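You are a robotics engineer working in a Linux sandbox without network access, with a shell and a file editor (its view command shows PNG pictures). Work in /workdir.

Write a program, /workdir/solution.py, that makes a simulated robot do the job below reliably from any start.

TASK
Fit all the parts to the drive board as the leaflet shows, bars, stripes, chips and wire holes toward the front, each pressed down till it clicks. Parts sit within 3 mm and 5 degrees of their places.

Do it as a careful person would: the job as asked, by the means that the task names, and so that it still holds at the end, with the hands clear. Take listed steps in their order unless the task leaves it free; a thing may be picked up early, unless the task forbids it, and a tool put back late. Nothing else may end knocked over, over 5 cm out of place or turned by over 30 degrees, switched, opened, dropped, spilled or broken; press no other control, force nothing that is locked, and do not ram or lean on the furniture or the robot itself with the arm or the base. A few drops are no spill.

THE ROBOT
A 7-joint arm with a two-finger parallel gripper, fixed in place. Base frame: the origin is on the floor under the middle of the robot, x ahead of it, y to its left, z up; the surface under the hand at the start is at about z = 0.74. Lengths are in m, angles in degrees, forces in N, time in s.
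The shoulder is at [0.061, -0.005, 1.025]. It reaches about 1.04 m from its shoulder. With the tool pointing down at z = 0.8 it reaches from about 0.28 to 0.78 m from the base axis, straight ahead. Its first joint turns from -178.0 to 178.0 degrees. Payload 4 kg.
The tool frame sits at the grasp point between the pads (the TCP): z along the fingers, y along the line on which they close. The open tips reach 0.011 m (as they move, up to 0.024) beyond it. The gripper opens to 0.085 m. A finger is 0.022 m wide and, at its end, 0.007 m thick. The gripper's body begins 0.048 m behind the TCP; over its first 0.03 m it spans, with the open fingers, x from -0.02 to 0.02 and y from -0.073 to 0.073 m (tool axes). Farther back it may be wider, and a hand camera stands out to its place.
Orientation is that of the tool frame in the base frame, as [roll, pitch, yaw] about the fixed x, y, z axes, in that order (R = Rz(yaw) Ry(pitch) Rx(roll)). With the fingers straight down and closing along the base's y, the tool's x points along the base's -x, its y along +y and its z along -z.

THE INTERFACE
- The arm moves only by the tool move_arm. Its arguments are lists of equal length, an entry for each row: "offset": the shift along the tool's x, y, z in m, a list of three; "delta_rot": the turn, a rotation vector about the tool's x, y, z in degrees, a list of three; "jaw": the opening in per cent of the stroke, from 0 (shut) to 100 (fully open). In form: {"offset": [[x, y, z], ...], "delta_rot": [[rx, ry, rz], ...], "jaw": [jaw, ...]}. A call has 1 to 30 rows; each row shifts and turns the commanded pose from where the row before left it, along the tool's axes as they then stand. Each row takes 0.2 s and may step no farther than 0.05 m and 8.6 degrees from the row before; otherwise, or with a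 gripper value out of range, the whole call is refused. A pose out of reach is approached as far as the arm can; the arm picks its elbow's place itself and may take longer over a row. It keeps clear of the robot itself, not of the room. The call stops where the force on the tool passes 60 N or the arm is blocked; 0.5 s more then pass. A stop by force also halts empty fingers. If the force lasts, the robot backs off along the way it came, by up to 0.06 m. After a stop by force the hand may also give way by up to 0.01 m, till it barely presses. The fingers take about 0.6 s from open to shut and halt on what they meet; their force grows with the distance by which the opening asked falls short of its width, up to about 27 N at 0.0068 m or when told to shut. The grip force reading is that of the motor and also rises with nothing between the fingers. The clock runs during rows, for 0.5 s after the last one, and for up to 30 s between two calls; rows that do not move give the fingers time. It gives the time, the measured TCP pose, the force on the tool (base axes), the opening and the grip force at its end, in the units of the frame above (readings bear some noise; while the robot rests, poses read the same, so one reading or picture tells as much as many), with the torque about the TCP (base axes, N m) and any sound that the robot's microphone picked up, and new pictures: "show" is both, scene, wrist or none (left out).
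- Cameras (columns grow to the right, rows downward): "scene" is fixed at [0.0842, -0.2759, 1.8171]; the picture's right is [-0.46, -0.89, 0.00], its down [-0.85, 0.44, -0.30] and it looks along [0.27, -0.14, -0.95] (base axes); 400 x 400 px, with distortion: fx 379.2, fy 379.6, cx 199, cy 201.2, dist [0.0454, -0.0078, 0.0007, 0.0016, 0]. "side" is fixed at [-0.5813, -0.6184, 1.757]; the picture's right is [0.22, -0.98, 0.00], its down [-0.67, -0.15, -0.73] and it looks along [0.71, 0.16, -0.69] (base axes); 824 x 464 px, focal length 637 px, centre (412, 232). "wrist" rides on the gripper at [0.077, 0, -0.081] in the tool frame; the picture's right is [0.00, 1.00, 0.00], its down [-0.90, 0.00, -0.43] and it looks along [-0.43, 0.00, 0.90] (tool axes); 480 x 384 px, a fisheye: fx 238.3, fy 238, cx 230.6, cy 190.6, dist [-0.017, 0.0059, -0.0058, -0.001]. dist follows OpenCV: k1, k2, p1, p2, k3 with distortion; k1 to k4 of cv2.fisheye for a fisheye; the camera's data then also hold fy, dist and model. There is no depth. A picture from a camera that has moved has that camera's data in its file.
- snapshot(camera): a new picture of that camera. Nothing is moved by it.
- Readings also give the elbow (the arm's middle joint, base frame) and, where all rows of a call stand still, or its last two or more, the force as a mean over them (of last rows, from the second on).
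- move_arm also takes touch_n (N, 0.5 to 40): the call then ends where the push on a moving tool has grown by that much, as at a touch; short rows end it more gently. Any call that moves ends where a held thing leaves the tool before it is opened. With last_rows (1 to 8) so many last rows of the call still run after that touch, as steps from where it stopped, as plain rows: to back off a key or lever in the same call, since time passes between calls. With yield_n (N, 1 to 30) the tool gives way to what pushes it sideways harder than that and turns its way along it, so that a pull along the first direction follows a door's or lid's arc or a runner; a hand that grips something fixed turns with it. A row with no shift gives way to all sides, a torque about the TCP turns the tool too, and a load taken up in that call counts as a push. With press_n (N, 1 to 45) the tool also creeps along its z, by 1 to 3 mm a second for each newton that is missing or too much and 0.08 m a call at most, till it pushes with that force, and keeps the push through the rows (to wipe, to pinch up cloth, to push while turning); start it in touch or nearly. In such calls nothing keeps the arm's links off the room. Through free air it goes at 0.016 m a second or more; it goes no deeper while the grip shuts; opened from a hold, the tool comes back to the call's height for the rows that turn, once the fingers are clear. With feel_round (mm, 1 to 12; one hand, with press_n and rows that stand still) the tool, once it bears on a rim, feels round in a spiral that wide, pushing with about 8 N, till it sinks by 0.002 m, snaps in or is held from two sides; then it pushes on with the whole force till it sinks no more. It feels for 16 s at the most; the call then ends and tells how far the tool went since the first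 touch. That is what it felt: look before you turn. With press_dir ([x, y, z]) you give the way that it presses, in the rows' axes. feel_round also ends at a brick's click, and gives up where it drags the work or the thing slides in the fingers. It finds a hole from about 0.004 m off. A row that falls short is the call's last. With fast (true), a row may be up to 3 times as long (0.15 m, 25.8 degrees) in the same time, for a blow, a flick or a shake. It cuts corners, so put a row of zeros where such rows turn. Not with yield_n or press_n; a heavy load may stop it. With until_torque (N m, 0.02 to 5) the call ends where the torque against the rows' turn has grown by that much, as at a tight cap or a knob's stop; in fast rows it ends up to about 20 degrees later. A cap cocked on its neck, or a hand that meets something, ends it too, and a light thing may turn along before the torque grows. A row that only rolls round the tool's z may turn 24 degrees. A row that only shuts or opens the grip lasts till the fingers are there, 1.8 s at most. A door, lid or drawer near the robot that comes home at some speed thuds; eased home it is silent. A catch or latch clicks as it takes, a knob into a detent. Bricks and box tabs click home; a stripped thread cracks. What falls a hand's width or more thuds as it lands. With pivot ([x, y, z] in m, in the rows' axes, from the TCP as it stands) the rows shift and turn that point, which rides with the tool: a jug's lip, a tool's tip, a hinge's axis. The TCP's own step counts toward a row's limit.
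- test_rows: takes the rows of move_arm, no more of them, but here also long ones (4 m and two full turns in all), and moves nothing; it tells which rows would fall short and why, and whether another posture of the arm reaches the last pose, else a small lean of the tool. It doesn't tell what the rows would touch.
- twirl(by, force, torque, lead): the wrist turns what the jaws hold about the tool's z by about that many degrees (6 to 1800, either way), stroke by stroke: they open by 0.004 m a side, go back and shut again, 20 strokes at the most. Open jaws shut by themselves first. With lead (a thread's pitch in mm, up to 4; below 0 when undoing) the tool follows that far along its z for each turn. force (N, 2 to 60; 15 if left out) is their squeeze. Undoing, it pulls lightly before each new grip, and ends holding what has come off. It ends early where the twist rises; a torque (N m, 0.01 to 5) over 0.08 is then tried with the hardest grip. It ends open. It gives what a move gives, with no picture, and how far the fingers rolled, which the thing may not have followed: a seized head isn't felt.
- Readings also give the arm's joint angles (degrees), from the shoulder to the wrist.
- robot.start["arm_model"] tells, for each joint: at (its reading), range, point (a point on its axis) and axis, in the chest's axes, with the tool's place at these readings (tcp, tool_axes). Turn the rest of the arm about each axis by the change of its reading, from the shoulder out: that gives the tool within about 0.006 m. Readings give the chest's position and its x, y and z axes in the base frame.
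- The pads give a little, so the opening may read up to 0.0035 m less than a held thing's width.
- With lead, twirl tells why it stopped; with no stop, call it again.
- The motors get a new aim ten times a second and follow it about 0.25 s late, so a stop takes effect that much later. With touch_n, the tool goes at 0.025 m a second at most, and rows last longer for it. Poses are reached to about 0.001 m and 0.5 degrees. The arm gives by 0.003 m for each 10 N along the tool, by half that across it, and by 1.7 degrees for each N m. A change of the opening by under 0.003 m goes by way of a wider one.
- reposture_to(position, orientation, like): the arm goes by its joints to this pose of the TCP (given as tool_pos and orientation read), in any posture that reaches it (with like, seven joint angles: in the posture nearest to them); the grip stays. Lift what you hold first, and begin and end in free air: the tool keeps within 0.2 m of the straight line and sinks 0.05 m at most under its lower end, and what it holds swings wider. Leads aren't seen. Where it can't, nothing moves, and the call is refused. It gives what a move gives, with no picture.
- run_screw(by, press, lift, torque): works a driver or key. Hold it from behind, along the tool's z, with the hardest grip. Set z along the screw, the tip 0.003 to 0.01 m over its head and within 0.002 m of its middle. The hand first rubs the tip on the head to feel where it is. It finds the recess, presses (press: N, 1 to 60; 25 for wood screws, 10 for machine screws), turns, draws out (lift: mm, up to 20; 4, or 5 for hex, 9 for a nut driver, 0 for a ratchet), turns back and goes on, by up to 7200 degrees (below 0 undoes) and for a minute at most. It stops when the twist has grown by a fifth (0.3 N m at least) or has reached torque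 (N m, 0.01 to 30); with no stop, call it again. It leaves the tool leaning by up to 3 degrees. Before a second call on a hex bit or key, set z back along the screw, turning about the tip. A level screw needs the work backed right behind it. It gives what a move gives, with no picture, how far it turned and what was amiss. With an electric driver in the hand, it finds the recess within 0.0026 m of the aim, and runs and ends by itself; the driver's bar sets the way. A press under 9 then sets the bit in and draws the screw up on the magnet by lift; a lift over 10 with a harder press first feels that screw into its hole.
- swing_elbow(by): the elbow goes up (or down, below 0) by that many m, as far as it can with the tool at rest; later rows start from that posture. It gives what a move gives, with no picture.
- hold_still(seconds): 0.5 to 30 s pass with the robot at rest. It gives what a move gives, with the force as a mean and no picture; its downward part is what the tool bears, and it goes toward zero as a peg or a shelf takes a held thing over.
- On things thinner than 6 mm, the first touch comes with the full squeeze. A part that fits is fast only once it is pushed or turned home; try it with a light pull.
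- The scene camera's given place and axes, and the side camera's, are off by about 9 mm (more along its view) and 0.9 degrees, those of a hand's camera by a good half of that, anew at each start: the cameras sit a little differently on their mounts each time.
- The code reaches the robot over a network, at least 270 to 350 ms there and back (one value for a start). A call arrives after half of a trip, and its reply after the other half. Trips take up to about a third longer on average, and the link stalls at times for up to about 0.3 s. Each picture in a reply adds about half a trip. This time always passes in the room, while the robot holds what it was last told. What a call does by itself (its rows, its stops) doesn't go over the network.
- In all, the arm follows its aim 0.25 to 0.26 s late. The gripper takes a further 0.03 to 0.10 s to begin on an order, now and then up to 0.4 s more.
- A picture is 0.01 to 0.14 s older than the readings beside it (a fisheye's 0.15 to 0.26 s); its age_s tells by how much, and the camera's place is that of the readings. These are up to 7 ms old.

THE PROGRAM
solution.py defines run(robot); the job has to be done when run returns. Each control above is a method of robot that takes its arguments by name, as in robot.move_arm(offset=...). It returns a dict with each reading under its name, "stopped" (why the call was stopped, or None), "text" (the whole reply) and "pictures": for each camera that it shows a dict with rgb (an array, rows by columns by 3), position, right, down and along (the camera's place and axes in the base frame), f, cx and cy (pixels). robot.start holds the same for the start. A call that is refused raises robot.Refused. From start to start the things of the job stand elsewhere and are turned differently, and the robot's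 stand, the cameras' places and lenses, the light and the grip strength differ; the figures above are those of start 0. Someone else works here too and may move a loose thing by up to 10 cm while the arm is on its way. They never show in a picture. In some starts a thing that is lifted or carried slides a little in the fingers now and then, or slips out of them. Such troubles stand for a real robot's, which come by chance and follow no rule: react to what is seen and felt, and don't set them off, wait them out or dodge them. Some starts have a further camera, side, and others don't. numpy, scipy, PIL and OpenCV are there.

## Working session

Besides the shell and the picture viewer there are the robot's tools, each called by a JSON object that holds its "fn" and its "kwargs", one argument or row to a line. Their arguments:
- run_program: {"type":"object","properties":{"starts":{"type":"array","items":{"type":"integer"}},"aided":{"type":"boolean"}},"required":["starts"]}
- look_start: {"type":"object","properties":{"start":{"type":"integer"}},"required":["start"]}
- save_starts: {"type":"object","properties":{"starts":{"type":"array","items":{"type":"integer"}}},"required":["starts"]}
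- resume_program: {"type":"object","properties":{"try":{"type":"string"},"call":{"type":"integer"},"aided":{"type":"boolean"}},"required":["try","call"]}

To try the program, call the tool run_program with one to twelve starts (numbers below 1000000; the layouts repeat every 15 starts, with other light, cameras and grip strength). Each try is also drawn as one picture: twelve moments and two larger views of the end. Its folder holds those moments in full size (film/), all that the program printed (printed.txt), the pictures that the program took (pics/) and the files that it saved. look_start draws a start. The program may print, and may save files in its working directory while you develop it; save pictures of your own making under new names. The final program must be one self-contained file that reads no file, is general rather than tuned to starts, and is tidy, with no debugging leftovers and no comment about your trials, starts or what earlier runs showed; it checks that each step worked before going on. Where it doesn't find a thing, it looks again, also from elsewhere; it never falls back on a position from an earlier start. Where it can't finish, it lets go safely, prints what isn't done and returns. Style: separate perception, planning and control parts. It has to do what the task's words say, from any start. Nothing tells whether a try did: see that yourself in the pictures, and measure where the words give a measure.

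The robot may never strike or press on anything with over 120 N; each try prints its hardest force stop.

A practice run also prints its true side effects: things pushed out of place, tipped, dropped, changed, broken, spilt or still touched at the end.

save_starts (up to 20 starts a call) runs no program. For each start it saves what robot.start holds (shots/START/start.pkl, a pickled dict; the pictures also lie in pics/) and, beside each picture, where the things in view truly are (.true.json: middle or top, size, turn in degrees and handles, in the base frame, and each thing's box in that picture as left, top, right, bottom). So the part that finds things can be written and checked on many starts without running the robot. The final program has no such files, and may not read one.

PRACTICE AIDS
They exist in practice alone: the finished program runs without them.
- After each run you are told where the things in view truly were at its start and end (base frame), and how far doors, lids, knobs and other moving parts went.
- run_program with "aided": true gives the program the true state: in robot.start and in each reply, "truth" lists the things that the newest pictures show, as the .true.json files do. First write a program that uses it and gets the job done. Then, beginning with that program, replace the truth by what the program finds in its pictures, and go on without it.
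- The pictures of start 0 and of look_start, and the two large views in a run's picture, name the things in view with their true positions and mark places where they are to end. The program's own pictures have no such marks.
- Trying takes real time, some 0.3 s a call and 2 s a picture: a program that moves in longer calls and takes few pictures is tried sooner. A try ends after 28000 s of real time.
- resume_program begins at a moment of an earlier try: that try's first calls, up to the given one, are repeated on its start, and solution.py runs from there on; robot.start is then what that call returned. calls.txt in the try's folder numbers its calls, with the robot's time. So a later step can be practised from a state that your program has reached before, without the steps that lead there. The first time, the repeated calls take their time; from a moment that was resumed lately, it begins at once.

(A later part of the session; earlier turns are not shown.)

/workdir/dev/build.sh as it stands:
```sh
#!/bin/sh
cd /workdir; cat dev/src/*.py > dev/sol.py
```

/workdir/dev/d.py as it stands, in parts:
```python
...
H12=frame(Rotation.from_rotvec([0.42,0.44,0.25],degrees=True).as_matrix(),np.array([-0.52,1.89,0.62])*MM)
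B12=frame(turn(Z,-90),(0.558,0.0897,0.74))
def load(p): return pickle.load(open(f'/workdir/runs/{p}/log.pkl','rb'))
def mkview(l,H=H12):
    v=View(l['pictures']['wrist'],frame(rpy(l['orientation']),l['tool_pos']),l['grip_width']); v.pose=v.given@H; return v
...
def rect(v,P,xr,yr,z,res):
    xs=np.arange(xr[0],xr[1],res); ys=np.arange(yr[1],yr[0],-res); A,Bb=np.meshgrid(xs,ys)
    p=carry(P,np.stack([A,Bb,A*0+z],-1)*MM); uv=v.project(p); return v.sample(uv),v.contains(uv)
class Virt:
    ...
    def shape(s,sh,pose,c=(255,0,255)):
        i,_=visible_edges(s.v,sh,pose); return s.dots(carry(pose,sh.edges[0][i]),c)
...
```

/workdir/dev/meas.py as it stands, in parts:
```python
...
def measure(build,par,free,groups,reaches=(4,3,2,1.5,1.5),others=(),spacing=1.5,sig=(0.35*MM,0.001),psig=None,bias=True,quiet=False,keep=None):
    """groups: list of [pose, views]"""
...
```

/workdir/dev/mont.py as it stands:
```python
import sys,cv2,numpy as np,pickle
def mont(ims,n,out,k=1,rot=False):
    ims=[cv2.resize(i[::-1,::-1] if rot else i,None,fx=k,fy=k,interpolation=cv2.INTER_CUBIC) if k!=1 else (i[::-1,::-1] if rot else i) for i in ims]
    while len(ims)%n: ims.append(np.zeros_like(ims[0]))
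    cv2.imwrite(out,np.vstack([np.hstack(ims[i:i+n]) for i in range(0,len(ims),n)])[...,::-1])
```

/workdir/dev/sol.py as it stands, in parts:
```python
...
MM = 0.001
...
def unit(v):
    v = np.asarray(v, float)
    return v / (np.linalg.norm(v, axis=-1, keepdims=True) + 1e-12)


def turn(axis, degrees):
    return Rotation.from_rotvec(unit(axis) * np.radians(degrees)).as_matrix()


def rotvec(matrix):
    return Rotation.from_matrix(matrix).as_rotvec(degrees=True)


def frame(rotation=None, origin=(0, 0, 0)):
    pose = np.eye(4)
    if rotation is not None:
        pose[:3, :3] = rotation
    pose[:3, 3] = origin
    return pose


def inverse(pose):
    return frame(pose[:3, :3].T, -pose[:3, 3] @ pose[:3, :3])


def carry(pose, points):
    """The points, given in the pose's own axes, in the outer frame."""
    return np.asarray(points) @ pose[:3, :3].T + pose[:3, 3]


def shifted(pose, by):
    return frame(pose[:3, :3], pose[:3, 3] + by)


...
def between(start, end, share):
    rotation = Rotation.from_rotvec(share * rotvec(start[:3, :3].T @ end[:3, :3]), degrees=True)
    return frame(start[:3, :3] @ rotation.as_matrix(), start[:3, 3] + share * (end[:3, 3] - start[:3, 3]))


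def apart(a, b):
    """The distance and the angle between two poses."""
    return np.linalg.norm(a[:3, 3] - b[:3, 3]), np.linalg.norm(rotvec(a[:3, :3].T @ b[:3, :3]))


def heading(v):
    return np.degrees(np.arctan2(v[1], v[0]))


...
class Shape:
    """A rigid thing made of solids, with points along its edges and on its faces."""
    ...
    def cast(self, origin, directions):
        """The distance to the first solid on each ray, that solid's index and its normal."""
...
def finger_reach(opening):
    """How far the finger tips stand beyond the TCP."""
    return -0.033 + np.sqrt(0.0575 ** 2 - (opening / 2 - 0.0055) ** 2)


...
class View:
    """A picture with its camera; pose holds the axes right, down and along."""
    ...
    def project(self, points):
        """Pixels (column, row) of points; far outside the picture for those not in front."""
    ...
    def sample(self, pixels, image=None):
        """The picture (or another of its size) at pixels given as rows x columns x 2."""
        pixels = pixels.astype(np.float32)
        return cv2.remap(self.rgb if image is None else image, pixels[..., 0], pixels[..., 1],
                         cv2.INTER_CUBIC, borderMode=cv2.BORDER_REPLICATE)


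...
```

```bash
cd /workdir && cut -c1-150 runs/007_start12/printed.txt | head -75; head -12 runs/007_start12/calls.txt
```

```text
g1 [505.2 498.3 779.2] cmd [505.1 499.2 780.3] F [0.7, -0.1, 0.0] T [0.01, -0.01, -0.01] w 0.0221 43.9 None ['mean force: [-0.08, 0.04, -0.13]']
g2 [504.9 499.2 779.8] cmd [504.7 499.9 780.3] F [-0.5, 0.1, 0.8] T [-0.01, -0.01, 0.0] w 0.0221 43.0 None ['mean force: [-0.19, -0.16, -0.13]']
go [0.5515 0.2026 0.8159] err [ 2.5 -3.9 -1.5] rot [ 0.5 -0.1  0.1] F [1.9, -4.9, 0.0] w 0.0221 None [49.8, 52.5, 50.7, 87.4, -43.7, 61.5, -168.7]
(0, 3) [-2.3  7.9  2.6] cmd [-0.8  4.9  2.1] F [-0.2, -0.4, 0.4] T [-0.01, -0.02, 0.04] w 0.0221 44.2 None []
    [-2.2  8.   1. ] cmd [-0.8  4.9  0.3] F [-0.3, -0.3, 2.7] T [0.0, -0.04, 0.0] w 0.0221 43.4 None ['mean force: [0.15, 0.52, 1.79]']
go [0.5522 0.2026 0.8111] err [-1.6  3.1  2.4] rot [-0.5  0.1 -0.1] F [2.1, -0.5, 3.0] w 0.0221 None [50.3, 52.4, 50.4, 87.7, -44.1, 61.3, -168.9]
    [-2.4  8.   1. ] cmd [-2.4  8.   1. ] F [2.1, -0.5, 3.0] T [0.01, -0.04, 0.03] w 0.0221 44.1 None ['mean force: [0.61, 0.22, 3.71]']
    [-2.4  8.   1. ] cmd [-2.4  8.  -0.8] F [0.7, 0.1, 7.6] T [-0.03, 0.02, -0.01] w 0.0221 43.6 None ['mean force: [-0.25, -0.67, 7.72]']
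    [-2.4  8.1  1. ] cmd [-2.4  8.  -2.6] F [-1.2, -0.5, 11.7] T [-0.09, 0.05, -0.05] w 0.0221 43.5 None ['mean force: [-1.17, -0.62, 11.15]']
(0, 2) [-0.3  2.3  2.5] cmd [0.4 1.6 4.3] F [-0.5, -0.8, -0.2] T [-0.02, 0.01, -0.03] w 0.0221 43.6 None []
    [-0.4  2.4  1.4] cmd [0.4 1.6 2.5] F [-0.4, 0.0, 0.3] T [-0.02, 0.0, -0.01] w 0.0221 44.0 None ['mean force: [-0.18, -0.15, 0.63]']
    [-0.3  2.4  1.3] cmd [0.4 1.6 0.7] F [-0.8, 0.0, 2.8] T [-0.03, 0.01, -0.05] w 0.0221 44.0 None ['mean force: [-1.02, -0.14, 3.92]']
    [0.1 2.5 1.3] cmd [ 0.4  1.6 -1.1] F [-1.5, -0.1, 6.5] T [-0.01, 0.04, -0.01] w 0.0221 43.5 None ['mean force: [-1.99, -0.63, 7.47]']
go [0.5534 0.1993 0.8096] err [-0.  1.  4.] rot [-0.  0.  0.] F [-2.9, -0.9, 11.1] w 0.0221 None [49.4, 52.4, 50.2, 87.4, -44.0, 61.4, -168.3]
    [0.4 2.6 1.1] cmd [0.4 2.6 1.1] F [-2.9, -0.9, 11.1] T [-0.13, 0.05, -0.03] w 0.0221 43.5 None ['mean force: [-2.9, -0.76, 10.8]']
go [0.5534 0.2003 0.8216] err [-1.1 -1.  -6.2] rot [-0.1  0.2  0. ] F [0.3, -0.1, 0.2] w 0.0221 None [49.4, 52.1, 50.3, 87.6, -43.8, 61.6, -168.3]
(0, 1.5) [0.6 0.6 2. ] cmd [0.8 0.1 1.9] F [-0.7, -0.6, 0.2] T [0.01, -0.01, 0.02] w 0.0221 44.0 None []
    [0.5 0.5 0.6] cmd [0.8 0.1 0.1] F [-0.6, -0.1, 3.0] T [0.06, 0.03, -0.02] w 0.0221 43.4 None ['mean force: [-1.08, -0.45, 1.82]']
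    [ 0.8  0.5 -0.2] cmd [ 0.8  0.1 -1.7] F [-0.8, -0.6, 4.3] T [-0.05, 0.02, 0.02] w 0.0221 43.9 None ['mean force: [-0.45, -0.57, 3.7]']
    [ 0.7  0.5 -1.1] cmd [ 0.8  0.1 -3.5] F [-2.2, -0.3, 7.9] T [-0.02, 0.09, 0.01] w 0.0221 43.4 None ['mean force: [-1.49, -0.39, 6.39]']
    [ 0.7  0.5 -1.6] cmd [ 0.8  0.1 -5.3] F [-1.6, -1.5, 7.8] T [-0.04, 0.05, -0.04] w 0.0221 43.8 None ['mean force: [-2.33, -0.3, 7.44]']
(0, 1) [0.3 0.5 1.7] cmd [0.  0.4 2. ] F [2.7, -1.1, 1.2] T [-0.02, -0.06, 0.0] w 0.0221 44.2 None []
    [0.4 0.6 0.6] cmd [0.  0.4 0.2] F [2.1, -1.3, 2.2] T [-0.05, -0.08, -0.03] w 0.0221 43.6 None ['mean force: [2.64, -1.02, 1.97]']
    [ 0.4  0.6 -0. ] cmd [ 0.   0.4 -1.6] F [1.3, -2.1, 3.5] T [-0.11, -0.01, -0.02] w 0.0221 43.6 None ['mean force: [0.35, -1.93, 3.8]']
    [ 0.5  0.6 -0.5] cmd [ 0.   0.4 -3.4] F [-0.2, -2.6, 4.6] T [-0.13, 0.02, -0.03] w 0.0221 44.3 None ['mean force: [-0.39, -2.59, 5.76]']
go [0.553  0.1981 0.8073] err [0.6 0.2 4.1] rot [ 0.1 -0.3 -0. ] F [0.8, -2.9, 7.4] w 0.0221 None [49.2, 52.4, 50.0, 87.9, -44.1, 60.8, -168.0]
    [ 0.6  0.6 -1.1] cmd [ 0.6  0.6 -1.1] F [0.8, -2.9, 7.4] T [-0.09, -0.05, -0.05] w 0.0221 43.8 None ['mean force: [0.84, -1.54, 6.8]']
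go [0.5536 0.1983 0.8194] err [-0.4 -0.1 -4.9] rot [-0.1 -0.1 -0. ] F [2.6, 0.4, 0.7] w 0.0221 None [49.3, 52.0, 50.1, 88.0, -43.9, 60.9, -168.0]
(2, 0) [2.  0.  2.3] cmd [2.3 0.1 1.7] F [0.0, -0.3, 0.0] T [-0.02, 0.0, -0.01] w 0.0221 43.8 None []
    [ 2.7 -0.2  1.5] cmd [ 2.3  0.1 -0.1] F [1.1, -0.4, 2.5] T [-0.02, -0.01, 0.01] w 0.0221 43.7 None ['mean force: [0.35, 0.42, 1.69]']
    [ 2.6 -0.1  1.5] cmd [ 2.3  0.1 -1.9] F [-0.2, -1.2, 6.7] T [0.01, 0.06, 0.0] w 0.0221 44.2 None ['mean force: [-0.7, -0.14, 6.14]']
go [0.5553 0.1978 0.8088] err [ 0.5 -0.2  5.1] rot [0.  0.4 0. ] F [-1.4, -1.3, 9.4] w 0.0221 None [48.8, 52.5, 50.0, 87.0, -43.8, 61.7, -168.2]
    [ 2.8 -0.1  1.4] cmd [ 2.8 -0.1  1.4] F [-1.4, -1.3, 9.4] T [0.01, 0.09, -0.02] w 0.0221 43.7 None ['mean force: [-1.57, -0.52, 9.77]']
go [0.5558 0.1976 0.8219] err [-0.5  0.6 -5. ] rot [0. 0. 0.] F [-1.5, 0.5, -0.1] w 0.0221 None [48.9, 52.2, 50.2, 87.0, -43.6, 61.9, -168.4]
(1.5, 0) [1.1 0.4 1.9] cmd [ 3.  -1.5  2.5] F [-4.9, 3.2, -0.8] T [0.06, 0.18, -0.02] w 0.0221 42.9 None []
    [1.1 0.4 1.8] cmd [ 3.  -1.5  0.7] F [-5.7, 1.6, 2.8] T [0.06, 0.22, -0.05] w 0.0221 43.7 None ['mean force: [-6.02, 1.81, 3.05]']
    [0.9 0.4 0.4] cmd [ 3.  -1.5 -1.1] F [-6.4, 1.3, 3.9] T [0.06, 0.24, 0.03] w 0.0221 43.7 None ['mean force: [-6.43, 1.84, 3.61]']
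go [0.556  0.1962 0.8096] err [-2.3  1.9  2.8] rot [-0.2  0.3 -0.1] F [-4.3, 1.2, 5.0] w 0.0221 None [48.6, 52.5, 49.7, 87.2, -43.9, 61.7, -168.0]
    [ 0.7  0.4 -0.1] cmd [ 0.7  0.4 -0.1] F [-4.3, 1.2, 5.0] T [0.06, 0.23, -0.02] w 0.0221 43.8 None ['mean force: [-5.23, 1.09, 5.05]']
    [ 0.8  0.2 -1. ] cmd [ 0.7  0.4 -1.9] F [-6.0, 1.0, 5.8] T [0.07, 0.22, 0.0] w 0.0221 43.4 None ['mean force: [-5.27, 1.26, 6.64]']
go [0.5537 0.1981 0.8186] err [ 0.2  0.  -4.3] rot [0.1 0.1 0. ] F [-4.3, 3.1, -1.5] w 0.0221 None [48.6, 52.4, 49.8, 86.9, -43.6, 62.2, -168.2]
(1, 0) [0.8 0.2 2. ] cmd [-0.1  0.4  0.2] F [-1.1, 2.8, 0.9] T [0.1, 0.05, 0.05] w 0.0221 44.2 None []
    [0.7 0.1 0.9] cmd [-0.1  0.4 -1.6] F [-1.9, 2.5, 2.9] T [0.12, 0.11, 0.01] w 0.0221 43.7 None ['mean force: [-2.33, 2.31, 2.69]']
    [ 0.8  0.4 -0.2] cmd [-0.1  0.4 -3.4] F [-0.9, 2.7, 4.7] T [0.1, 0.08, -0.03] w 0.0221 44.3 None ['mean force: [-1.71, 2.32, 4.42]']
go [0.5529 0.1981 0.8073] err [ 0.9 -0.4  4.2] rot [-0.2 -0.2 -0. ] F [-2.8, 2.1, 5.7] w 0.0221 None [48.6, 52.5, 49.6, 87.4, -44.0, 61.4, -167.9]
    [ 0.8  0.  -1. ] cmd [ 0.8  0.  -1. ] F [-2.8, 2.1, 5.7] T [0.11, 0.15, 0.0] w 0.0221 43.8 None ['mean force: [-3.18, 2.05, 6.19]']
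    [ 0.8  0.2 -2. ] cmd [ 0.8  0.  -2.8] F [-3.0, 2.0, 8.0] T [0.06, 0.11, 0.0] w 0.0221 43.8 None ['mean force: [-2.91, 1.99, 8.44]']
go [0.5538 0.1977 0.8177] err [-0.1  0.2 -6.9] rot [ 0.2 -0.2 -0. ] F [0.7, 3.8, -3.9] w 0.0221 None [48.8, 52.4, 49.6, 87.6, -43.9, 61.1, -167.9]
go [0.553  0.1977 0.8145] err [ 0.9 -2.   3.4] rot [ 0.1 -0.   0.1] F [0.0, 0.5, 0.3] w 0.0221 None [48.9, 51.8, 50.1, 87.5, -43.3, 61.7, -168.2]
(0, 0) [0.5 0.4 2.2] cmd [ 0.8 -0.3  1.3] F [-0.8, -0.2, -0.5] T [0.01, 0.02, -0.01] w 0.0221 43.8 None []
    [0.5 0.3 0.8] cmd [ 0.8 -0.3 -0.5] F [0.2, 0.6, 2.0] T [0.03, 0.03, -0.01] w 0.0221 44.0 None ['mean force: [-0.75, 0.66, 1.64]']
    [ 0.4  0.4 -0. ] cmd [ 0.8 -0.3 -2.3] F [-1.6, 1.5, 3.3] T [0.05, 0.06, -0.01] w 0.0221 44.0 None ['mean force: [-1.43, 1.54, 3.43]']
    [ 0.8  0.4 -0.5] cmd [ 0.8 -0.3 -4.1] F [-2.9, 0.5, 6.3] T [0.05, 0.11, 0.0] w 0.0221 43.4 None ['mean force: [-2.73, -0.05, 5.95]']
    [ 0.6  0.3 -1.9] cmd [ 0.8 -0.3 -5.9] F [-3.4, 0.0, 7.6] T [0.0, 0.12, -0.01] w 0.0221 44.0 None ['mean force: [-3.75, -0.08, 7.86]']
    [0.2 0.2 0.9] cmd [-1.8 -1.9 -0.9] F [2.8, 4.1, 1.1] T [0.16, -0.12, 0.0] w 0.0221 43.5 None ['mean force: [2.59, 3.94, 0.76]']
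go [0.5512 0.1958 0.8106] err [2.  2.1 2.8] rot [-0.3 -0.4 -0.1] F [1.8, 4.5, 2.3] w 0.0221 None [49.0, 51.9, 49.6, 88.2, -43.9, 60.6, -167.7]
    [0.2 0.2 0.9] cmd [0.2 0.2 0.9] F [1.8, 4.5, 2.3] T [0.16, -0.05, 0.0] w 0.0221 44.2 None ['mean force: [1.65, 3.14, 2.85]']
    [0.3 0.3 0.6] cmd [ 0.2  0.2 -0.1] F [0.5, 2.8, 3.6] T [0.13, -0.07, 0.03] w 0.0221 43.8 None ['mean force: [1.65, 3.44, 3.78]']
    [ 0.2  0.2 -0.1] cmd [ 0.2  0.2 -1.1] F [1.9, 2.5, 5.1] T [0.15, -0.06, 0.03] w 0.0221 44.1 None ['mean force: [1.1, 3.06, 5.13]']
    [ 0.2  0.2 -0.3] cmd [ 0.2  0.2 -2.1] F [1.2, 3.1, 6.2] T [0.15, -0.05, -0.04] w 0.0221 43.7 None ['mean force: [0.94, 2.92, 5.8]']
    [ 0.1  0.2 -1.1] cmd [ 0.2  0.2 -3.1] F [1.1, 4.0, 7.2] T [0.15, -0.05, -0.03] w 0.0221 44.1 None ['mean force: [1.83, 3.92, 6.77]']
    [ 0.3  0.2 -1.6] cmd [ 0.2  0.2 -4.1] F [0.9, 3.1, 7.5] T [0.12, -0.05, -0.01] w 0.0221 43.4 None ['mean force: [0.83, 2.69, 7.75]']
    [ 0.3  0.2 -2.1] cmd [ 0.2  0.2 -5.1] F [-0.2, 3.0, 9.2] T [0.12, 0.0, 0.0] w 0.0221 43.5 None ['mean force: [0.24, 2.71, 9.19]']
    [-0.1  0.2 -2.4] cmd [ 0.2  0.2 -6.1] F [1.9, 3.0, 10.2] T [0.12, -0.05, -0.01] w 0.0221 43.9 None ['mean force: [1.82, 2.49, 8.82]']
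    [ 0.4  0.2 -4.1] cmd [ 0.2  0.2 -7.1] F [2.5, 2.5, 7.9] T [0.1, -0.08, -0.04] w 0.0221 44.0 None ['mean force: [1.91, 2.53, 8.39]']
    [ 0.4  0.1 -5.1] cmd [ 0.2  0.2 -8.1] F [1.9, 2.5, 8.3] T [0.05, -0.08, 0.0] w 0.0221 43.9 None ['mean force: [1.99, 2.35, 7.55]', 'heard: snap']
    [ 0.4  0.1 -5.4] cmd [ 0.2  0.2 -9.1] F [2.0, 1.8, 9.5] T [0.1, -0.05, 0.02] w 0.0221 43.7 None ['mean force: [1.71, 2.34, 8.95]']
go [0.5532 0.1979 0.8024] err [ 0.4 -0.1  4.6] rot [0.  0.1 0. ] F [0.6, 2.3, 11.6] w 0.0221 None [48.7, 52.5, 49.2, 88.3, -44.4, 60.0, -167.5]
    [ 0.6  0.1 -5.5] cmd [ 0.6  0.1 -5.5] F [0.6, 2.3, 11.6] T [0.04, 0.05, -0.03] w 0.0221 44.2 None ['mean force: [0.08, 2.52, 11.89]']
    [ 0.6  0.1 -5.5] cmd [ 0.6  0.1 -6.5] F [0.5, 2.5, 13.6] T [0.07, 0.09, -0.06] w 0.0221 44.4 None ['mean force: [-0.79, 2.34, 13.1]']
    [ 0.6  0.1 -5.5] cmd [ 0.6  0.1 -7.5] F [-0.9, 2.0, 15.5] T [0.06, 0.15, -0.04] w 0.0221 43.6 None ['mean force: [-1.34, 2.2, 15.45]']
    [ 0.7  0.1 -5.5] cmd [ 0.6  0.1 -8.5] F [-2.0, 1.8, 17.3] T [0.01, 0.17, -0.01] w 0.0221 43.4 None ['mean force: [-1.77, 2.01, 17.13]']
t: 186.9
tool_pos: [0.5537, 0.1978, 0.807]
orientation: [179.6, 0.0, -179.9]
1 1.9 s move_arm
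2 3.0 s move_arm
3 6.2 s move_arm
4 7.5 s move_arm
5 8.6 s move_arm
6 9.6 s move_arm
7 10.7 s move_arm
8 11.7 s move_arm
9 12.8 s move_arm
10 14.6 s move_arm
11 16.4 s move_arm
12 17.4 s move_arm
```

```bash
cd /workdir/dev && cp src/20_catalogue.py /tmp/hand.py && python3 - <<'EOF'
hand=open('/tmp/hand.py').read()
s='''

# =============================================================================
# Catalogue: the parts, the board, the leaflet's order and the hand
# =============================================================================
# A part's origin is the middle of its body's underside, its front is -y and
# its pins point along -z. The board's origin is on the bench under its middle.

BENCH = 0.74


def on_top(x, y, level, material, at=(0, 0)):
    return box(x, y, (level - 0.05, level + 0.05), material, at, mark=Z)


def on_front(x, level, z, material, at=0):
    return box(x, (level - 0.05, level + 0.05), z, material, (at, 0), mark=-Y)


ALONG_X, ALONG_Y, ROUND = (4, 0.8), (0.8, 4), (1.5, 1.5)
PINS = {
    "film capacitor": [((-12, 0), ROUND), ((12, 0), ROUND)],
    "fuse": [((-8, 0), (8.2, 0.8)), ((8, 0), (8.2, 0.8))],
    "relay": [((-6, -5.5), ALONG_X), ((6, -5.5), ALONG_X), ((-6, 5.5), ALONG_X), ((6, 5.5), ALONG_Y)],
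    "ring inductor": [((x, y), ROUND) for x in (-11, 11) for y in (-6, 6)],
    "power module": [((x, y), ALONG_X if y < 0 else ALONG_Y) for x in (-12, 12) for y in (-6, 6)],
    "round capacitor": [((-5, 0), ALONG_Y), ((5, 0), ALONG_X)],
    "transformer": [(at, ROUND) for at in ((-15, -12), (15, -12), (-9, 12), (9, 12))],
}


def socket(at, x, y, top, material, pins=()):
    holes = [on_top(size[0] + 0.8, size[1] + 0.8, top, "black", np.add(at, place)) for place, size in pins]
    return [box(x, y, (25.6, top), material, at), *holes]


def board_shape():
    solids = [box(304, 188, (0, 7.6), "metal"), box(267, 160, (7.6, 25.6), "laminate"),
              box((133.4, 150), 161, (7.6, 26.2), "metal"), box((-150, -133.4), 161, (7.6, 26.2), "metal")]
    solids += socket((-102, 50), 44.4, 38.4, 33, "white", PINS["transformer"])
    solids += socket((-44, 52), 34.4, 22.4, 33, "white", PINS["ring inductor"])
    solids += socket((102, 55), 36.4, 24.4, 33, "white", PINS["power module"])
    for x in (5, 48):
        solids += socket((x, 52), 26.4, 26.4, 33, "white", PINS["round capacitor"])
    for x in (-108, -68, -28):
        solids += socket((x, -4), 24.4, 24.4, 33, "white", PINS["relay"])
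    for x in (18, 62):
        solids += socket((x, 0), 34.4, 17.4, 33, "white", PINS["film capacitor"])
    for x in (18, 60, 102):
        solids += socket((x, -54), 33, 12.8, 37, "black", PINS["fuse"])
    for y in (12, -19):
        solids += socket((108, y), 41.6, 8.9, 33, "black")
    for x, ways in ((-110, 3), (-72, 2), (-30, 4)):
        solids += socket((x, -54), 7.62 * ways + 3.4, 14.9, 34, "green", [((0, 0), (7.62 * ways - 4.5, 6.6))])
    return Shape(solids, spacing=2.5)


BOARD = board_shape()


'''+hand
open('src/20_catalogue.py','w').write(s)
EOF
cat > m4.py <<'EOF'
from meas import *
V=[mkview(l) for l in load('003_start12')[:9]+load('005_start12')[:16]]
S=dict(T=(-102,50,44.4,38.4,'transformer'),L=(-44,52,34.4,22.4,'ring inductor'),C3=(5,52,26.4,26.4,'round capacitor'),C4=(48,52,26.4,26.4,'round capacitor'),U=(102,55,36.4,24.4,'power module'),K1=(-108,-4,24.4,24.4,'relay'),K2=(-68,-4,24.4,24.4,'relay'),K3=(-28,-4,24.4,24.4,'relay'),C1=(18,0,34.4,17.4,'film capacitor'),C2=(62,0,34.4,17.4,'film capacitor'))
par={}
for k,(x,y,w,d,n) in S.items(): par.update({k+'x':x,k+'y':y,k+'w':w,k+'d':d,k+'X':x,k+'Y':y})
par.update(z=33,e=.8,pcb=25.6)
def build(p):
    s=[]
    for k in S:
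        s.append(box(p[k+'w'],p[k+'d'],(p['pcb'],p['z']),'a',(p[k+'x'],p[k+'y'])))
        s+=[on_top(sz[0]+p['e'],sz[1]+p['e'],p['z'],'b',np.add((p[k+'X'],p[k+'Y']),at)) for at,sz in PINS[S[k][4]]]
    return s
G=[[B12,V]]
par,sh=measure(build,par,list(par),G,reaches=(2,2,1.5,1.5),spacing=2.5,psig=[1e-6]*3+[1e-6]*3,quiet=False)
EOF
python3 m4.py
```

```text
rms px 0.31 n 14202 bias 0.04 Tx=-102.40 Ty=49.22 Tw=44.50 Td=38.23 TX=-102.26 TY=48.76 Lx=-44.21 Ly=51.40 Lw=34.39 Ld=21.99 LX=-44.15 LY=50.85 C3x=5.01 C3y=51.25 C3w=26.43 C3d=26.33 C3X=4.94 C3Y=50.97 C4x=47.99 C4y=51.38 C4w=26.35 C4d=26.17 C4X=47.97 C4Y=51.00 Ux=102.27 Uy=54.42 Uw=36.40 Ud=24.26 UX=101.92 UY=54.04 K1x=-108.35 K1y=-5.01 K1w=24.49 K1d=24.37 K1X=-108.09 K1Y=-5.20 K2x=-68.18 K2y=-5.00 K2w=24.38 K2d=24.33 K2X=-68.04 K2Y=-5.15 K3x=-28.18 K3y=-4.89 K3w=24.27 K3d=24.37 K3X=-28.00 K3Y=-5.06 C1x=18.07 C1y=-0.83 C1w=34.23 C1d=17.36 C1X=18.02 C1Y=-1.10 C2x=62.13 C2y=-0.72 C2w=34.24 C2d=17.16 C2X=62.08 C2Y=-1.04 z=33.21(±0.2) e=1.08 pcb=24.52(±0.2)
```

```bash
cd /workdir/dev && sed -i 's/(0.558,0.0897,0.74)/(0.557,0.0897,0.74)/' d.py && cat > src/35_board.py <<'EOF'


# =============================================================================
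# Perception: the board and the hand camera's mount
# =============================================================================


def plane_grid(half_x, half_y, cell, level=0.0):
    """Points of a level plane, laid out like a picture from above."""
    x, y = np.meshgrid(np.arange(-half_x, half_x + cell / 2, cell), np.arange(half_y, -half_y - cell / 2, -cell))
    return np.stack([x, y, np.full(x.shape, level)], -1)


@functools.lru_cache
def board_pattern(cell):
    """The empty board from above, in rough colours."""
    paint = {"laminate": (70, 125, 80), "green": (55, 110, 60), "white": (200, 200, 180),
             "metal": (190, 190, 175), "black": (55, 55, 55)}
    colours = np.float32([paint[solid.material] for solid in BOARD.solids] + [(95, 120, 130)])
    grid = plane_grid(0.156, 0.096, cell, 0.03)
    eye = 5 * Z
    index = BOARD.cast(eye, unit(grid.reshape(-1, 3) - eye))[1]
    return cv2.GaussianBlur(colours[index].reshape(grid.shape), (0, 0), 0.8)


def match_board(view, middle, half, yaws, cell=3 * MM):
    """The board pose that fits the picture best within a square, and the likeness (up to 1)."""
    pattern = board_pattern(cell)
    grid = plane_grid(half + 0.156, half + 0.096, cell, 0.03)
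    best = (-1.0, None)
    for yaw in yaws:
        plane = frame(turn(Z, yaw), (*middle[:2], BENCH))
        likeness = cv2.matchTemplate(view.sample(view.project(carry(plane, grid))), pattern, cv2.TM_CCOEFF_NORMED)
        _, peak, _, (column, row) = cv2.minMaxLoc(likeness)
        if peak > best[0]:
            at = grid[row + pattern.shape[0] // 2, column + pattern.shape[1] // 2] * (1, 1, 0)
            best = (peak, plane @ frame(None, at))
    return best[1], best[0]


def locate_board(view, middle, half):
    """Searches all turns coarsely, then finely round the best."""
    pose, _ = match_board(view, middle, half, range(0, 360, 4), cell=6 * MM)
    return match_board(view, pose[:3, 3], 0.018, heading(pose[:3, 0]) + np.arange(-4, 4.1, 0.5))
EOF
cat > t1.py <<'EOF'
from d import *
out={};ims=[]
for i in range(15):
    s=pickle.load(open(f'../shots/{i}/start.pkl','rb')); v=View(s['pictures']['scene']); t=time.time()
    P,l=locate_board(v,(0.45,0),0.6); out[i]=P
    import json
    T=json.load(open(f'../shots/{i}/pics/000_scene.true.json'))['things']
    c=[carry(inverse(P),q['centre'])[:2]*1000 for q in T if 'card' in q['name']]
    print(i,P[:2,3],round(heading(P[:3,0]),1),round(l,2),'robot',(carry(inverse(P),[0.06,0,0])[:2]*1000).round(),'cards',np.round(c).ravel(),round(time.time()-t,1),min(q['foot_top_z'][0] for q in T if q['tilt']==0))
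    ims.append(np.clip(rect(v,P,(-650,650),(-400,450),0,3.3)[0],0,255).astype(np.uint8))
pickle.dump(out,open('../v/boards.pkl','wb'))
mont(ims,4,'../v/t.png',1.25)
EOF
python3 t1.py
```

```text
0 [ 0.438 -0.428] -135.0 0.8 robot [ -35. -570.] cards [ 247.   28. -272.   10.] 1.1 0.74
1 [ 0.47 -0.41] -134.5 0.83 robot [  -5. -580.] cards [ 243.   22. -287.    3.] 1.1 0.74
2 [ 0.468 -0.408] -134.5 0.81 robot [  -5. -577.] cards [ 233.   20. -280.   23.] 1.1 0.74
3 [ 0.525 -0.315] -134.5 0.85 robot [ 101. -553.] cards [ 254.   65. -278.   42.] 1.1 0.74
4 [ 0.425 -0.449] -135.0 0.79 robot [ -60. -576.] cards [ 223.   22. -296.    5.] 1.0 0.74
5 [ 0.46  -0.408] -135.5 0.81 robot [  -0. -571.] cards [ 227.   30. -293.    7.] 0.9 0.74
6 [ 0.525 -0.345] -135.0 0.84 robot [  85. -572.] cards [ 231.   25. -305.   -2.] 1.0 0.74
7 [0.528 0.162] -90.5 0.81 robot [ 166. -466.] cards [ 246.   74. -268.   43.] 1.0 0.74
8 [ 0.475 -0.401] -135.5 0.83 robot [  15. -577.] cards [ 223.   -4. -278.    1.] 1.0 0.74
9 [0.596 0.035] -90.0 0.83 robot [  35. -536.] cards [ 225.   52. -295.   27.] 0.9 0.74
10 [ 0.477 -0.408] -136.0 0.83 robot [  17. -583.] cards [ 239.   20. -261.  -16.] 1.0 0.74
11 [ 0.427 -0.447] -135.5 0.74 robot [ -51. -577.] cards [ 226.   24. -299.   18.] 1.0 0.74
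12 [0.542 0.105] -89.5 0.71 robot [ 101. -483.] cards [ 250.   60. -274.   33.] 1.1 0.74
13 [ 0.554 -0.065] -89.5 0.78 robot [ -70. -494.] cards [ 225.   35. -295.   21.] 1.1 0.74
14 [0.605 0.136] -90.0 0.81 robot [ 136. -545.] cards [ 203.   41. -294.   18.] 1.1 0.74
```

View /workdir/v/t.png

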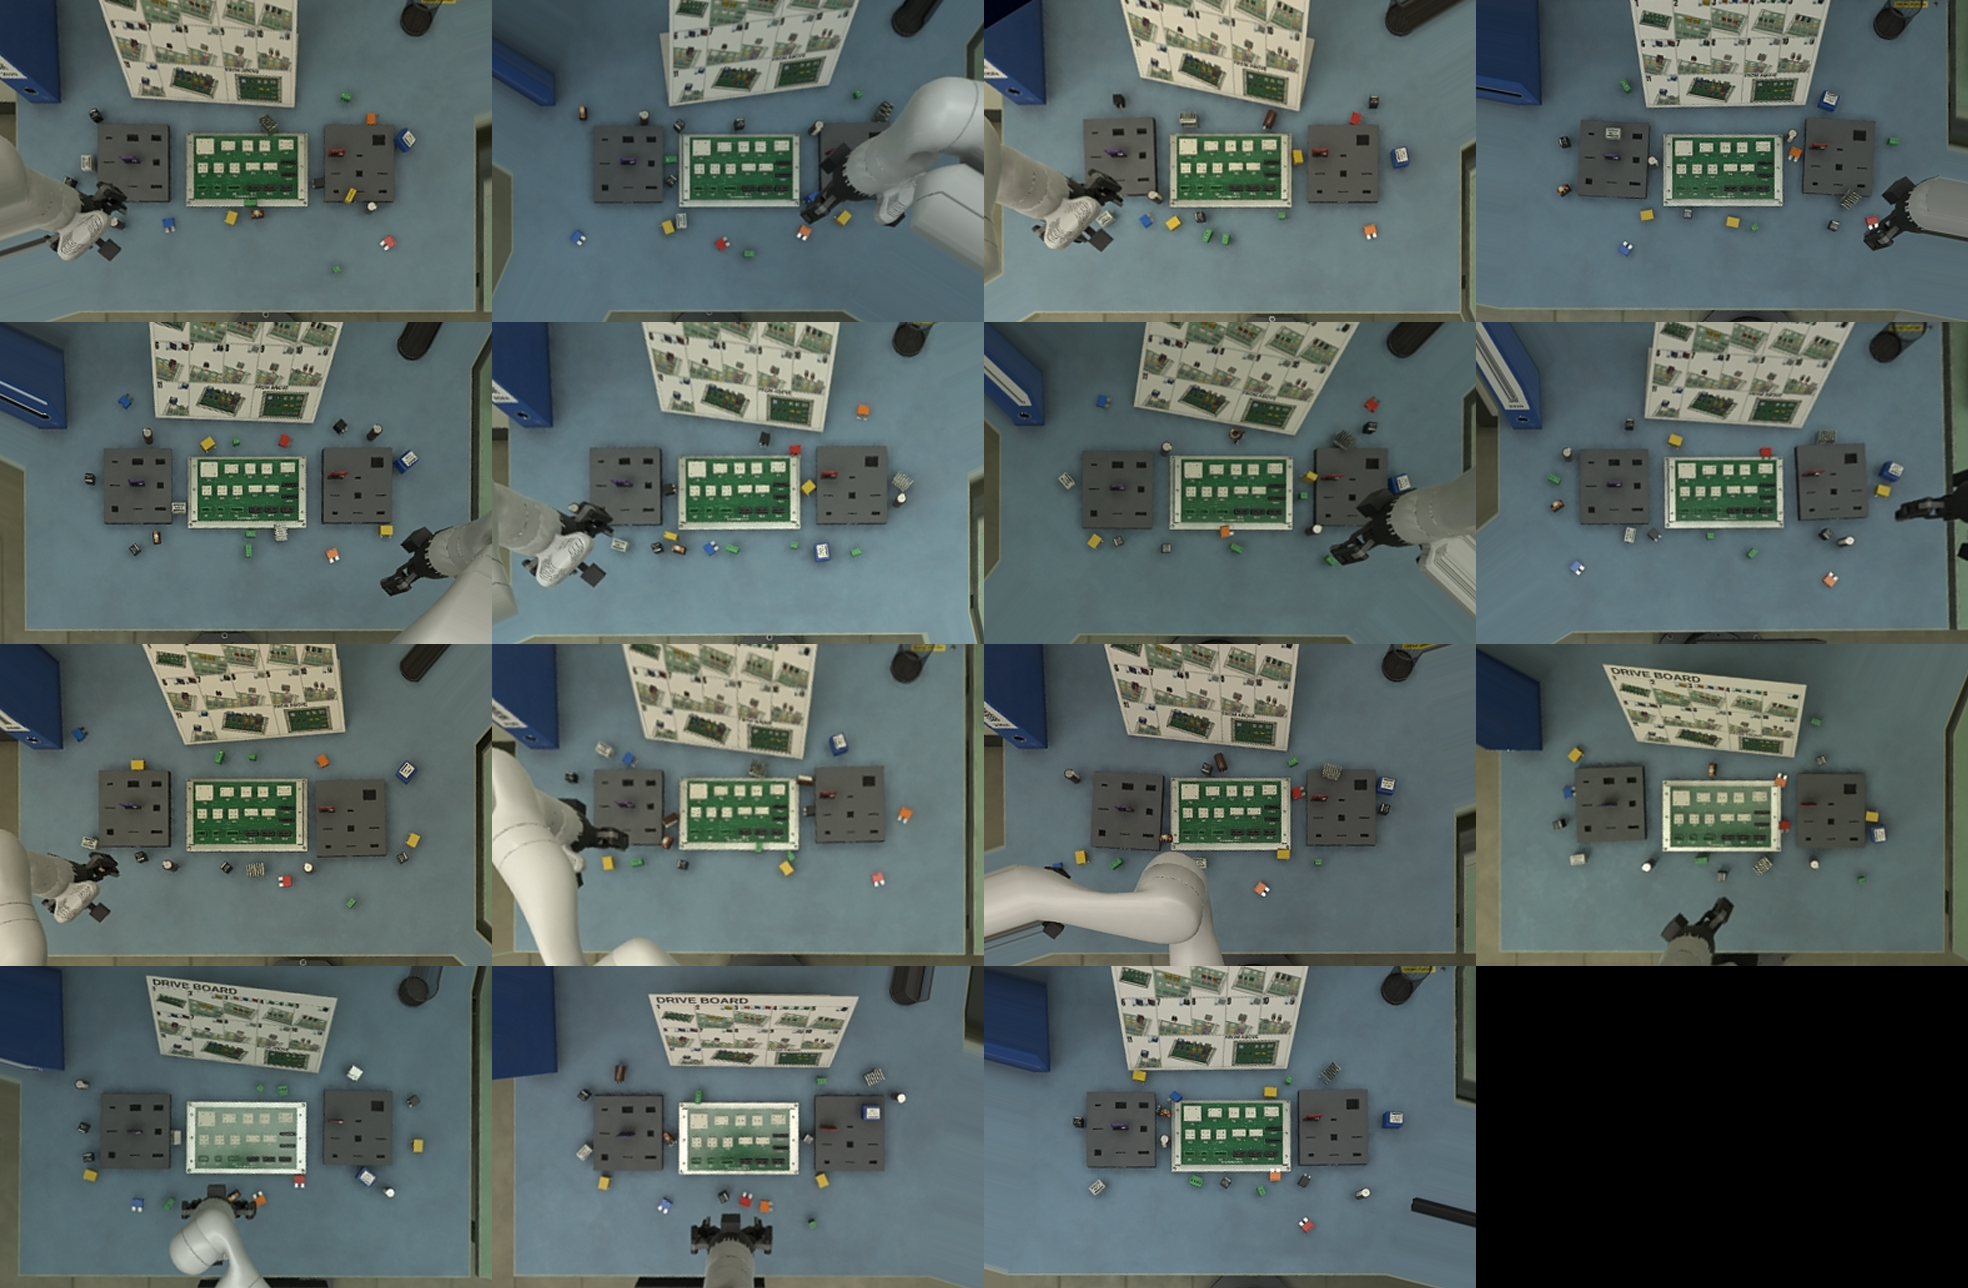

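```bash
cd /workdir/dev && cat > src/60_kinematics.py <<'EOF'


# =============================================================================
# Planning: the arm's postures
# =============================================================================

DOWN = np.diag([-1.0, 1.0, -1.0]) @ turn(Z, 180)


def pointing_down(camera_heading, pitch=0.0):
    """The tool with its camera toward a heading; a pitch swings the fingers that way too."""
    return turn(Z, camera_heading) @ turn(Y, -pitch) @ DOWN


def turns(axis, degrees):
    return Rotation.from_rotvec(np.outer(degrees, axis), degrees=True).as_matrix()


class Kinematics:
    """The arm seen as a shoulder, an elbow and a wrist, which is good to a few degrees."""

    SWIVELS = np.radians(np.arange(-60, 61, 10))

    def __init__(self, start):
        model = start["arm_model"]
        points = np.array(model["point"])
        self.shoulder = np.add(start["chest position"], (*points[0, :2], points[1, 2]))
        self.upper, self.fore, self.hand = np.linalg.norm(np.diff([*points[1::2], model["tcp"]], axis=0), axis=1)
        self.low, self.high = np.array(model["range"]).T

    def chain(self, joints):
        """The elbows, the wrists and the tool poses for rows of joint angles."""
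        q = np.atleast_2d(joints).T
        upper = turns(Z, q[0]) @ turns(Y, q[1])
        fore = upper @ turns(Z, -q[2]) @ turns(Y, q[3])
        hand = fore @ turns(Z, -q[4]) @ turns(Y, q[5]) @ turns(Z, 180 - q[6])
        elbows = self.shoulder + self.upper * upper[:, :, 2]
        wrists = elbows + self.fore * fore[:, :, 2]
        return elbows, wrists, [frame(axes, wrist + self.hand * axes[:, 2]) for axes, wrist in zip(hand, wrists)]

    def postures(self, pose):
        """Joint angles that reach the pose, and how awkward each set is (infinity: unusable)."""
        line = pose[:3, 3] - self.hand * pose[:3, 2] - self.shoulder
        distance = np.linalg.norm(line)
        along = (self.upper ** 2 - self.fore ** 2 + distance ** 2) / (2 * distance)
        if abs(along) >= self.upper:
            return np.zeros((1, 7)), np.full(1, np.inf)
        side = unit(np.cross(Z, line))
        out = np.outer(np.cos(self.SWIVELS), np.cross(unit(line), side)) + np.outer(np.sin(self.SWIVELS), side)
        elbow = along * unit(line) + np.sqrt(self.upper ** 2 - along ** 2) * out
        sign = np.where(elbow[:, :2] @ line[:2] < 0, -1, 1)
        q1 = np.degrees(np.arctan2(sign * elbow[:, 1], sign * elbow[:, 0]))
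        q2 = sign * np.degrees(np.arccos(elbow[:, 2] / self.upper))
        upper = turns(Z, q1) @ turns(Y, q2)
        x, y, z = np.einsum("nij,ni->jn", upper, unit(line - elbow))
        q3, q4 = -np.degrees(np.arctan2(y, x)), np.degrees(np.arccos(z))
        wrist = (upper @ turns(Z, -q3) @ turns(Y, q4)).transpose(0, 2, 1) @ pose[:3, :3] @ turn(Z, 180)
        q5 = -np.degrees(np.arctan2(wrist[:, 1, 2], wrist[:, 0, 2]))
        q6 = np.degrees(np.arccos(np.clip(wrist[:, 2, 2], -1, 1)))
        q7 = -np.degrees(np.arctan2(wrist[:, 2, 1], -wrist[:, 2, 0]))
        joints = np.vstack([np.c_[q1, q2, q3, q4, q5, q6, q7], np.c_[q1, q2, q3, q4, q5 + 180, -q6, q7 + 180]])
        joints = (joints + 180) % 360 - 180
        room = np.minimum(joints - self.low, self.high - joints) - (12, 5, 12, 3, 12, 3, 10)
        room[:, 3] = np.minimum(room[:, 3], joints[:, 3] - 16)
        strain = np.sum(1.5 * np.exp(-room / 7), 1) + 1.5 * np.exp(-(joints[:, 5] / 18) ** 2)
        strain += np.tile(self.SWIVELS, 2) ** 2 + (joints[:, 2] / 120) ** 2 + (joints[:, 4] / 150) ** 2
        return joints, np.where(room.min(1) > 0, strain, np.inf)

    def strain(self, pose):
        return self.postures(pose)[1].min()

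    def posture(self, pose, near):
        """The easiest posture for the pose, with some weight on staying near another."""
        joints, strain = self.postures(pose)
        return joints[np.argmin(strain + np.abs(joints - near).sum(1) / 500)]
EOF
cat > src/80_arm.py <<'EOF'


# =============================================================================
# Control: the arm
# =============================================================================

STROKE = 0.085


class Arm:
    """The robot's controls in terms of poses in the base frame."""

    def __init__(self, robot):
        self.robot = robot
        self.kinematics = Kinematics(robot.start)
        self.jaw = STROKE
        self.sounds = []
        self.note(robot.start)
        self.aim = self.pose

    def note(self, reply):
        self.reply = reply
        self.pose = frame(Rotation.from_euler("xyz", reply["orientation"], degrees=True).as_matrix(),
                          reply["tool_pos"])
        self.joints = np.array(reply["joint angles"])
        self.opening = max(reply["grip_width"], 0.0)
        self.force = np.array(reply.get("mean force", reply["force"]))
        self.stopped = reply["stopped"]
        self.sounds += [line for line in reply["text"].splitlines() if line.startswith("heard")]

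    def rows(self, path, step):
        """Rows that lead the commanded pose through the poses of the path."""
        offsets, rotations, pose = [], [], self.aim
        for goal in path:
            distance, angle = apart(pose, goal)
            count = int(max(distance / step, angle / 8)) + 1
            for following in [between(pose, goal, (row + 1) / count) for row in range(count)]:
                change = inverse(pose) @ following
                offsets.append(change[:3, 3].tolist())
                rotations.append(rotvec(change[:3, :3]).tolist())
                pose = following
        return offsets, rotations

    def move(self, *path, step=0.04, rest=0, show=None, **options):
        """Moves through the poses and rests for some rows; False if the arm was stopped."""
        offsets, rotations = (rows + [[0, 0, 0]] * rest for rows in self.rows(path, step))
        for first in range(0, len(offsets), 30):
            chunk = slice(first, first + 30)
            if show and first + 30 >= len(offsets):
                options["show"] = show
            self.note(self.robot.move_arm(offset=offsets[chunk], delta_rot=rotations[chunk],
                                          jaw=[100 * self.jaw / STROKE] * len(offsets[chunk]), **options))
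            if self.stopped:
                self.aim = self.pose
                return False
        self.aim = path[-1] if path else self.aim
        return True

    def set_jaw(self, opening):
        self.jaw = float(np.clip(opening, 0, STROKE))
        self.move(rest=3)

    def swing(self, pose, like):
        """Goes to the pose by the joints; False if that was refused or stopped."""
        angles = Rotation.from_matrix(pose[:3, :3]).as_euler("xyz", degrees=True)
        try:
            self.note(self.robot.reposture_to(position=pose[:3, 3].tolist(), orientation=angles.tolist(),
                                              like=like.tolist()))
        except self.robot.Refused as refusal:
            self.stopped = str(refusal)
            return False
        self.aim = self.pose if self.stopped else pose
        return not self.stopped

    def look(self):
        """A picture from the hand, taken at rest."""
        self.move(rest=1, show="wrist")
        return View(self.reply["pictures"]["wrist"], self.pose, self.opening)
EOF
cat > x1.py <<'EOF'

def run(robot):
    import time
    np.set_printoptions(suppress=True,linewidth=170,precision=1)
    a=Arm(robot); K=a.kinematics
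    B,l=locate_board(View(robot.start['pictures']['scene']),(0.45,0),0.6); yaw=heading(B[:3,0])
    def T(x,y,z,h,p): return frame(pointing_down(yaw+h,p),carry(B,(x,y,z)))
    for t in [T(0,-.1,.2,90,20),T(.3,-.15,.14,90,0),T(-.3,-.15,.14,0,0),T(-.3,-.15,.14,200,0),T(-.3,-.15,.14,250,0),T(0.06,-.054,.13,90,45),T(0.06,-.054,.13,270,-40),T(.2,-.2,.14,0,45),T(.2,-.2,.14,180,45),T(0.06,-.054,.13,270,45),T(0.06,-.054,.13,90,-40),T(0,-.25,.15,90,0)]:
        s=K.strain(t)
        if not np.isfinite(s): print('unreach'); continue
        q=K.posture(t,a.joints); q0=a.joints; t0=a.reply['t']; p0=a.pose[:3,3]
        P=np.array([p[:3,3] for p in K.chain(np.linspace(q0,q,15))[2]]); d=unit(t[:3,3]-p0); dev=np.linalg.norm(np.cross(P-p0,d),axis=1).max() if np.linalg.norm(t[:3,3]-p0)>.01 else np.linalg.norm(P-p0,axis=1).max()
        ok=a.swing(t,q)
        print('s%.1f dev %.2f sink %.3f'%(s,dev,min(p0[2],t[2,3])-P[:,2].min()),q.round(),'->',(a.joints-q).round(),'%.1fs'%(a.reply['t']-t0),(a.pose[:3,3]-t[:3,3])*1000,a.stopped)
    o,r=a.rows([T(0,.5,.3,90,0)],0.3); print(robot.test_rows(offset=o,delta_rot=r,jaw=[100]*len(o)))
    o,r=a.rows([T(0,-.2,.2,90,0)],0.3); print(robot.test_rows(offset=o,delta_rot=r,jaw=[100]*len(o)))
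    # camera's body against the bench
    for pitch in (-40,-50,-60):
        t=T(0.0,-.27,.09,0,pitch)
        if not a.swing(t,K.posture(t,a.joints)): print(a.stopped); continue
        a.jaw=0.03
        a.move(shifted(t,-0.085*Z),touch_n=3); print('cam',pitch,round((a.pose[2,3]-BENCH)*1000,1),a.force,a.reply['wrist_torque'],a.stopped)
        a.move(t)
    for pitch in (0,50,65,80):
        t=T(0.0,-.27,.09,0,pitch)
        if not a.swing(t,K.posture(t,a.joints)): print(a.stopped); continue
        a.move(shifted(t,-0.085*Z),touch_n=3); print('tip',pitch,round((a.pose[2,3]-BENCH)*1000,1),round(1000*(finger_reach(a.opening)*np.cos(np.radians(pitch))+.011*np.sin(np.radians(pitch))),1),a.force,a.reply['wrist_torque'],a.stopped)
        a.move(t)
EOF
cat > mk.sh <<'EOF'
#!/bin/sh
cd /workdir; sh dev/build.sh; cat dev/sol.py "$@" > solution.py
EOF
sh mk.sh dev/x1.py
```

```text
(no output)
```

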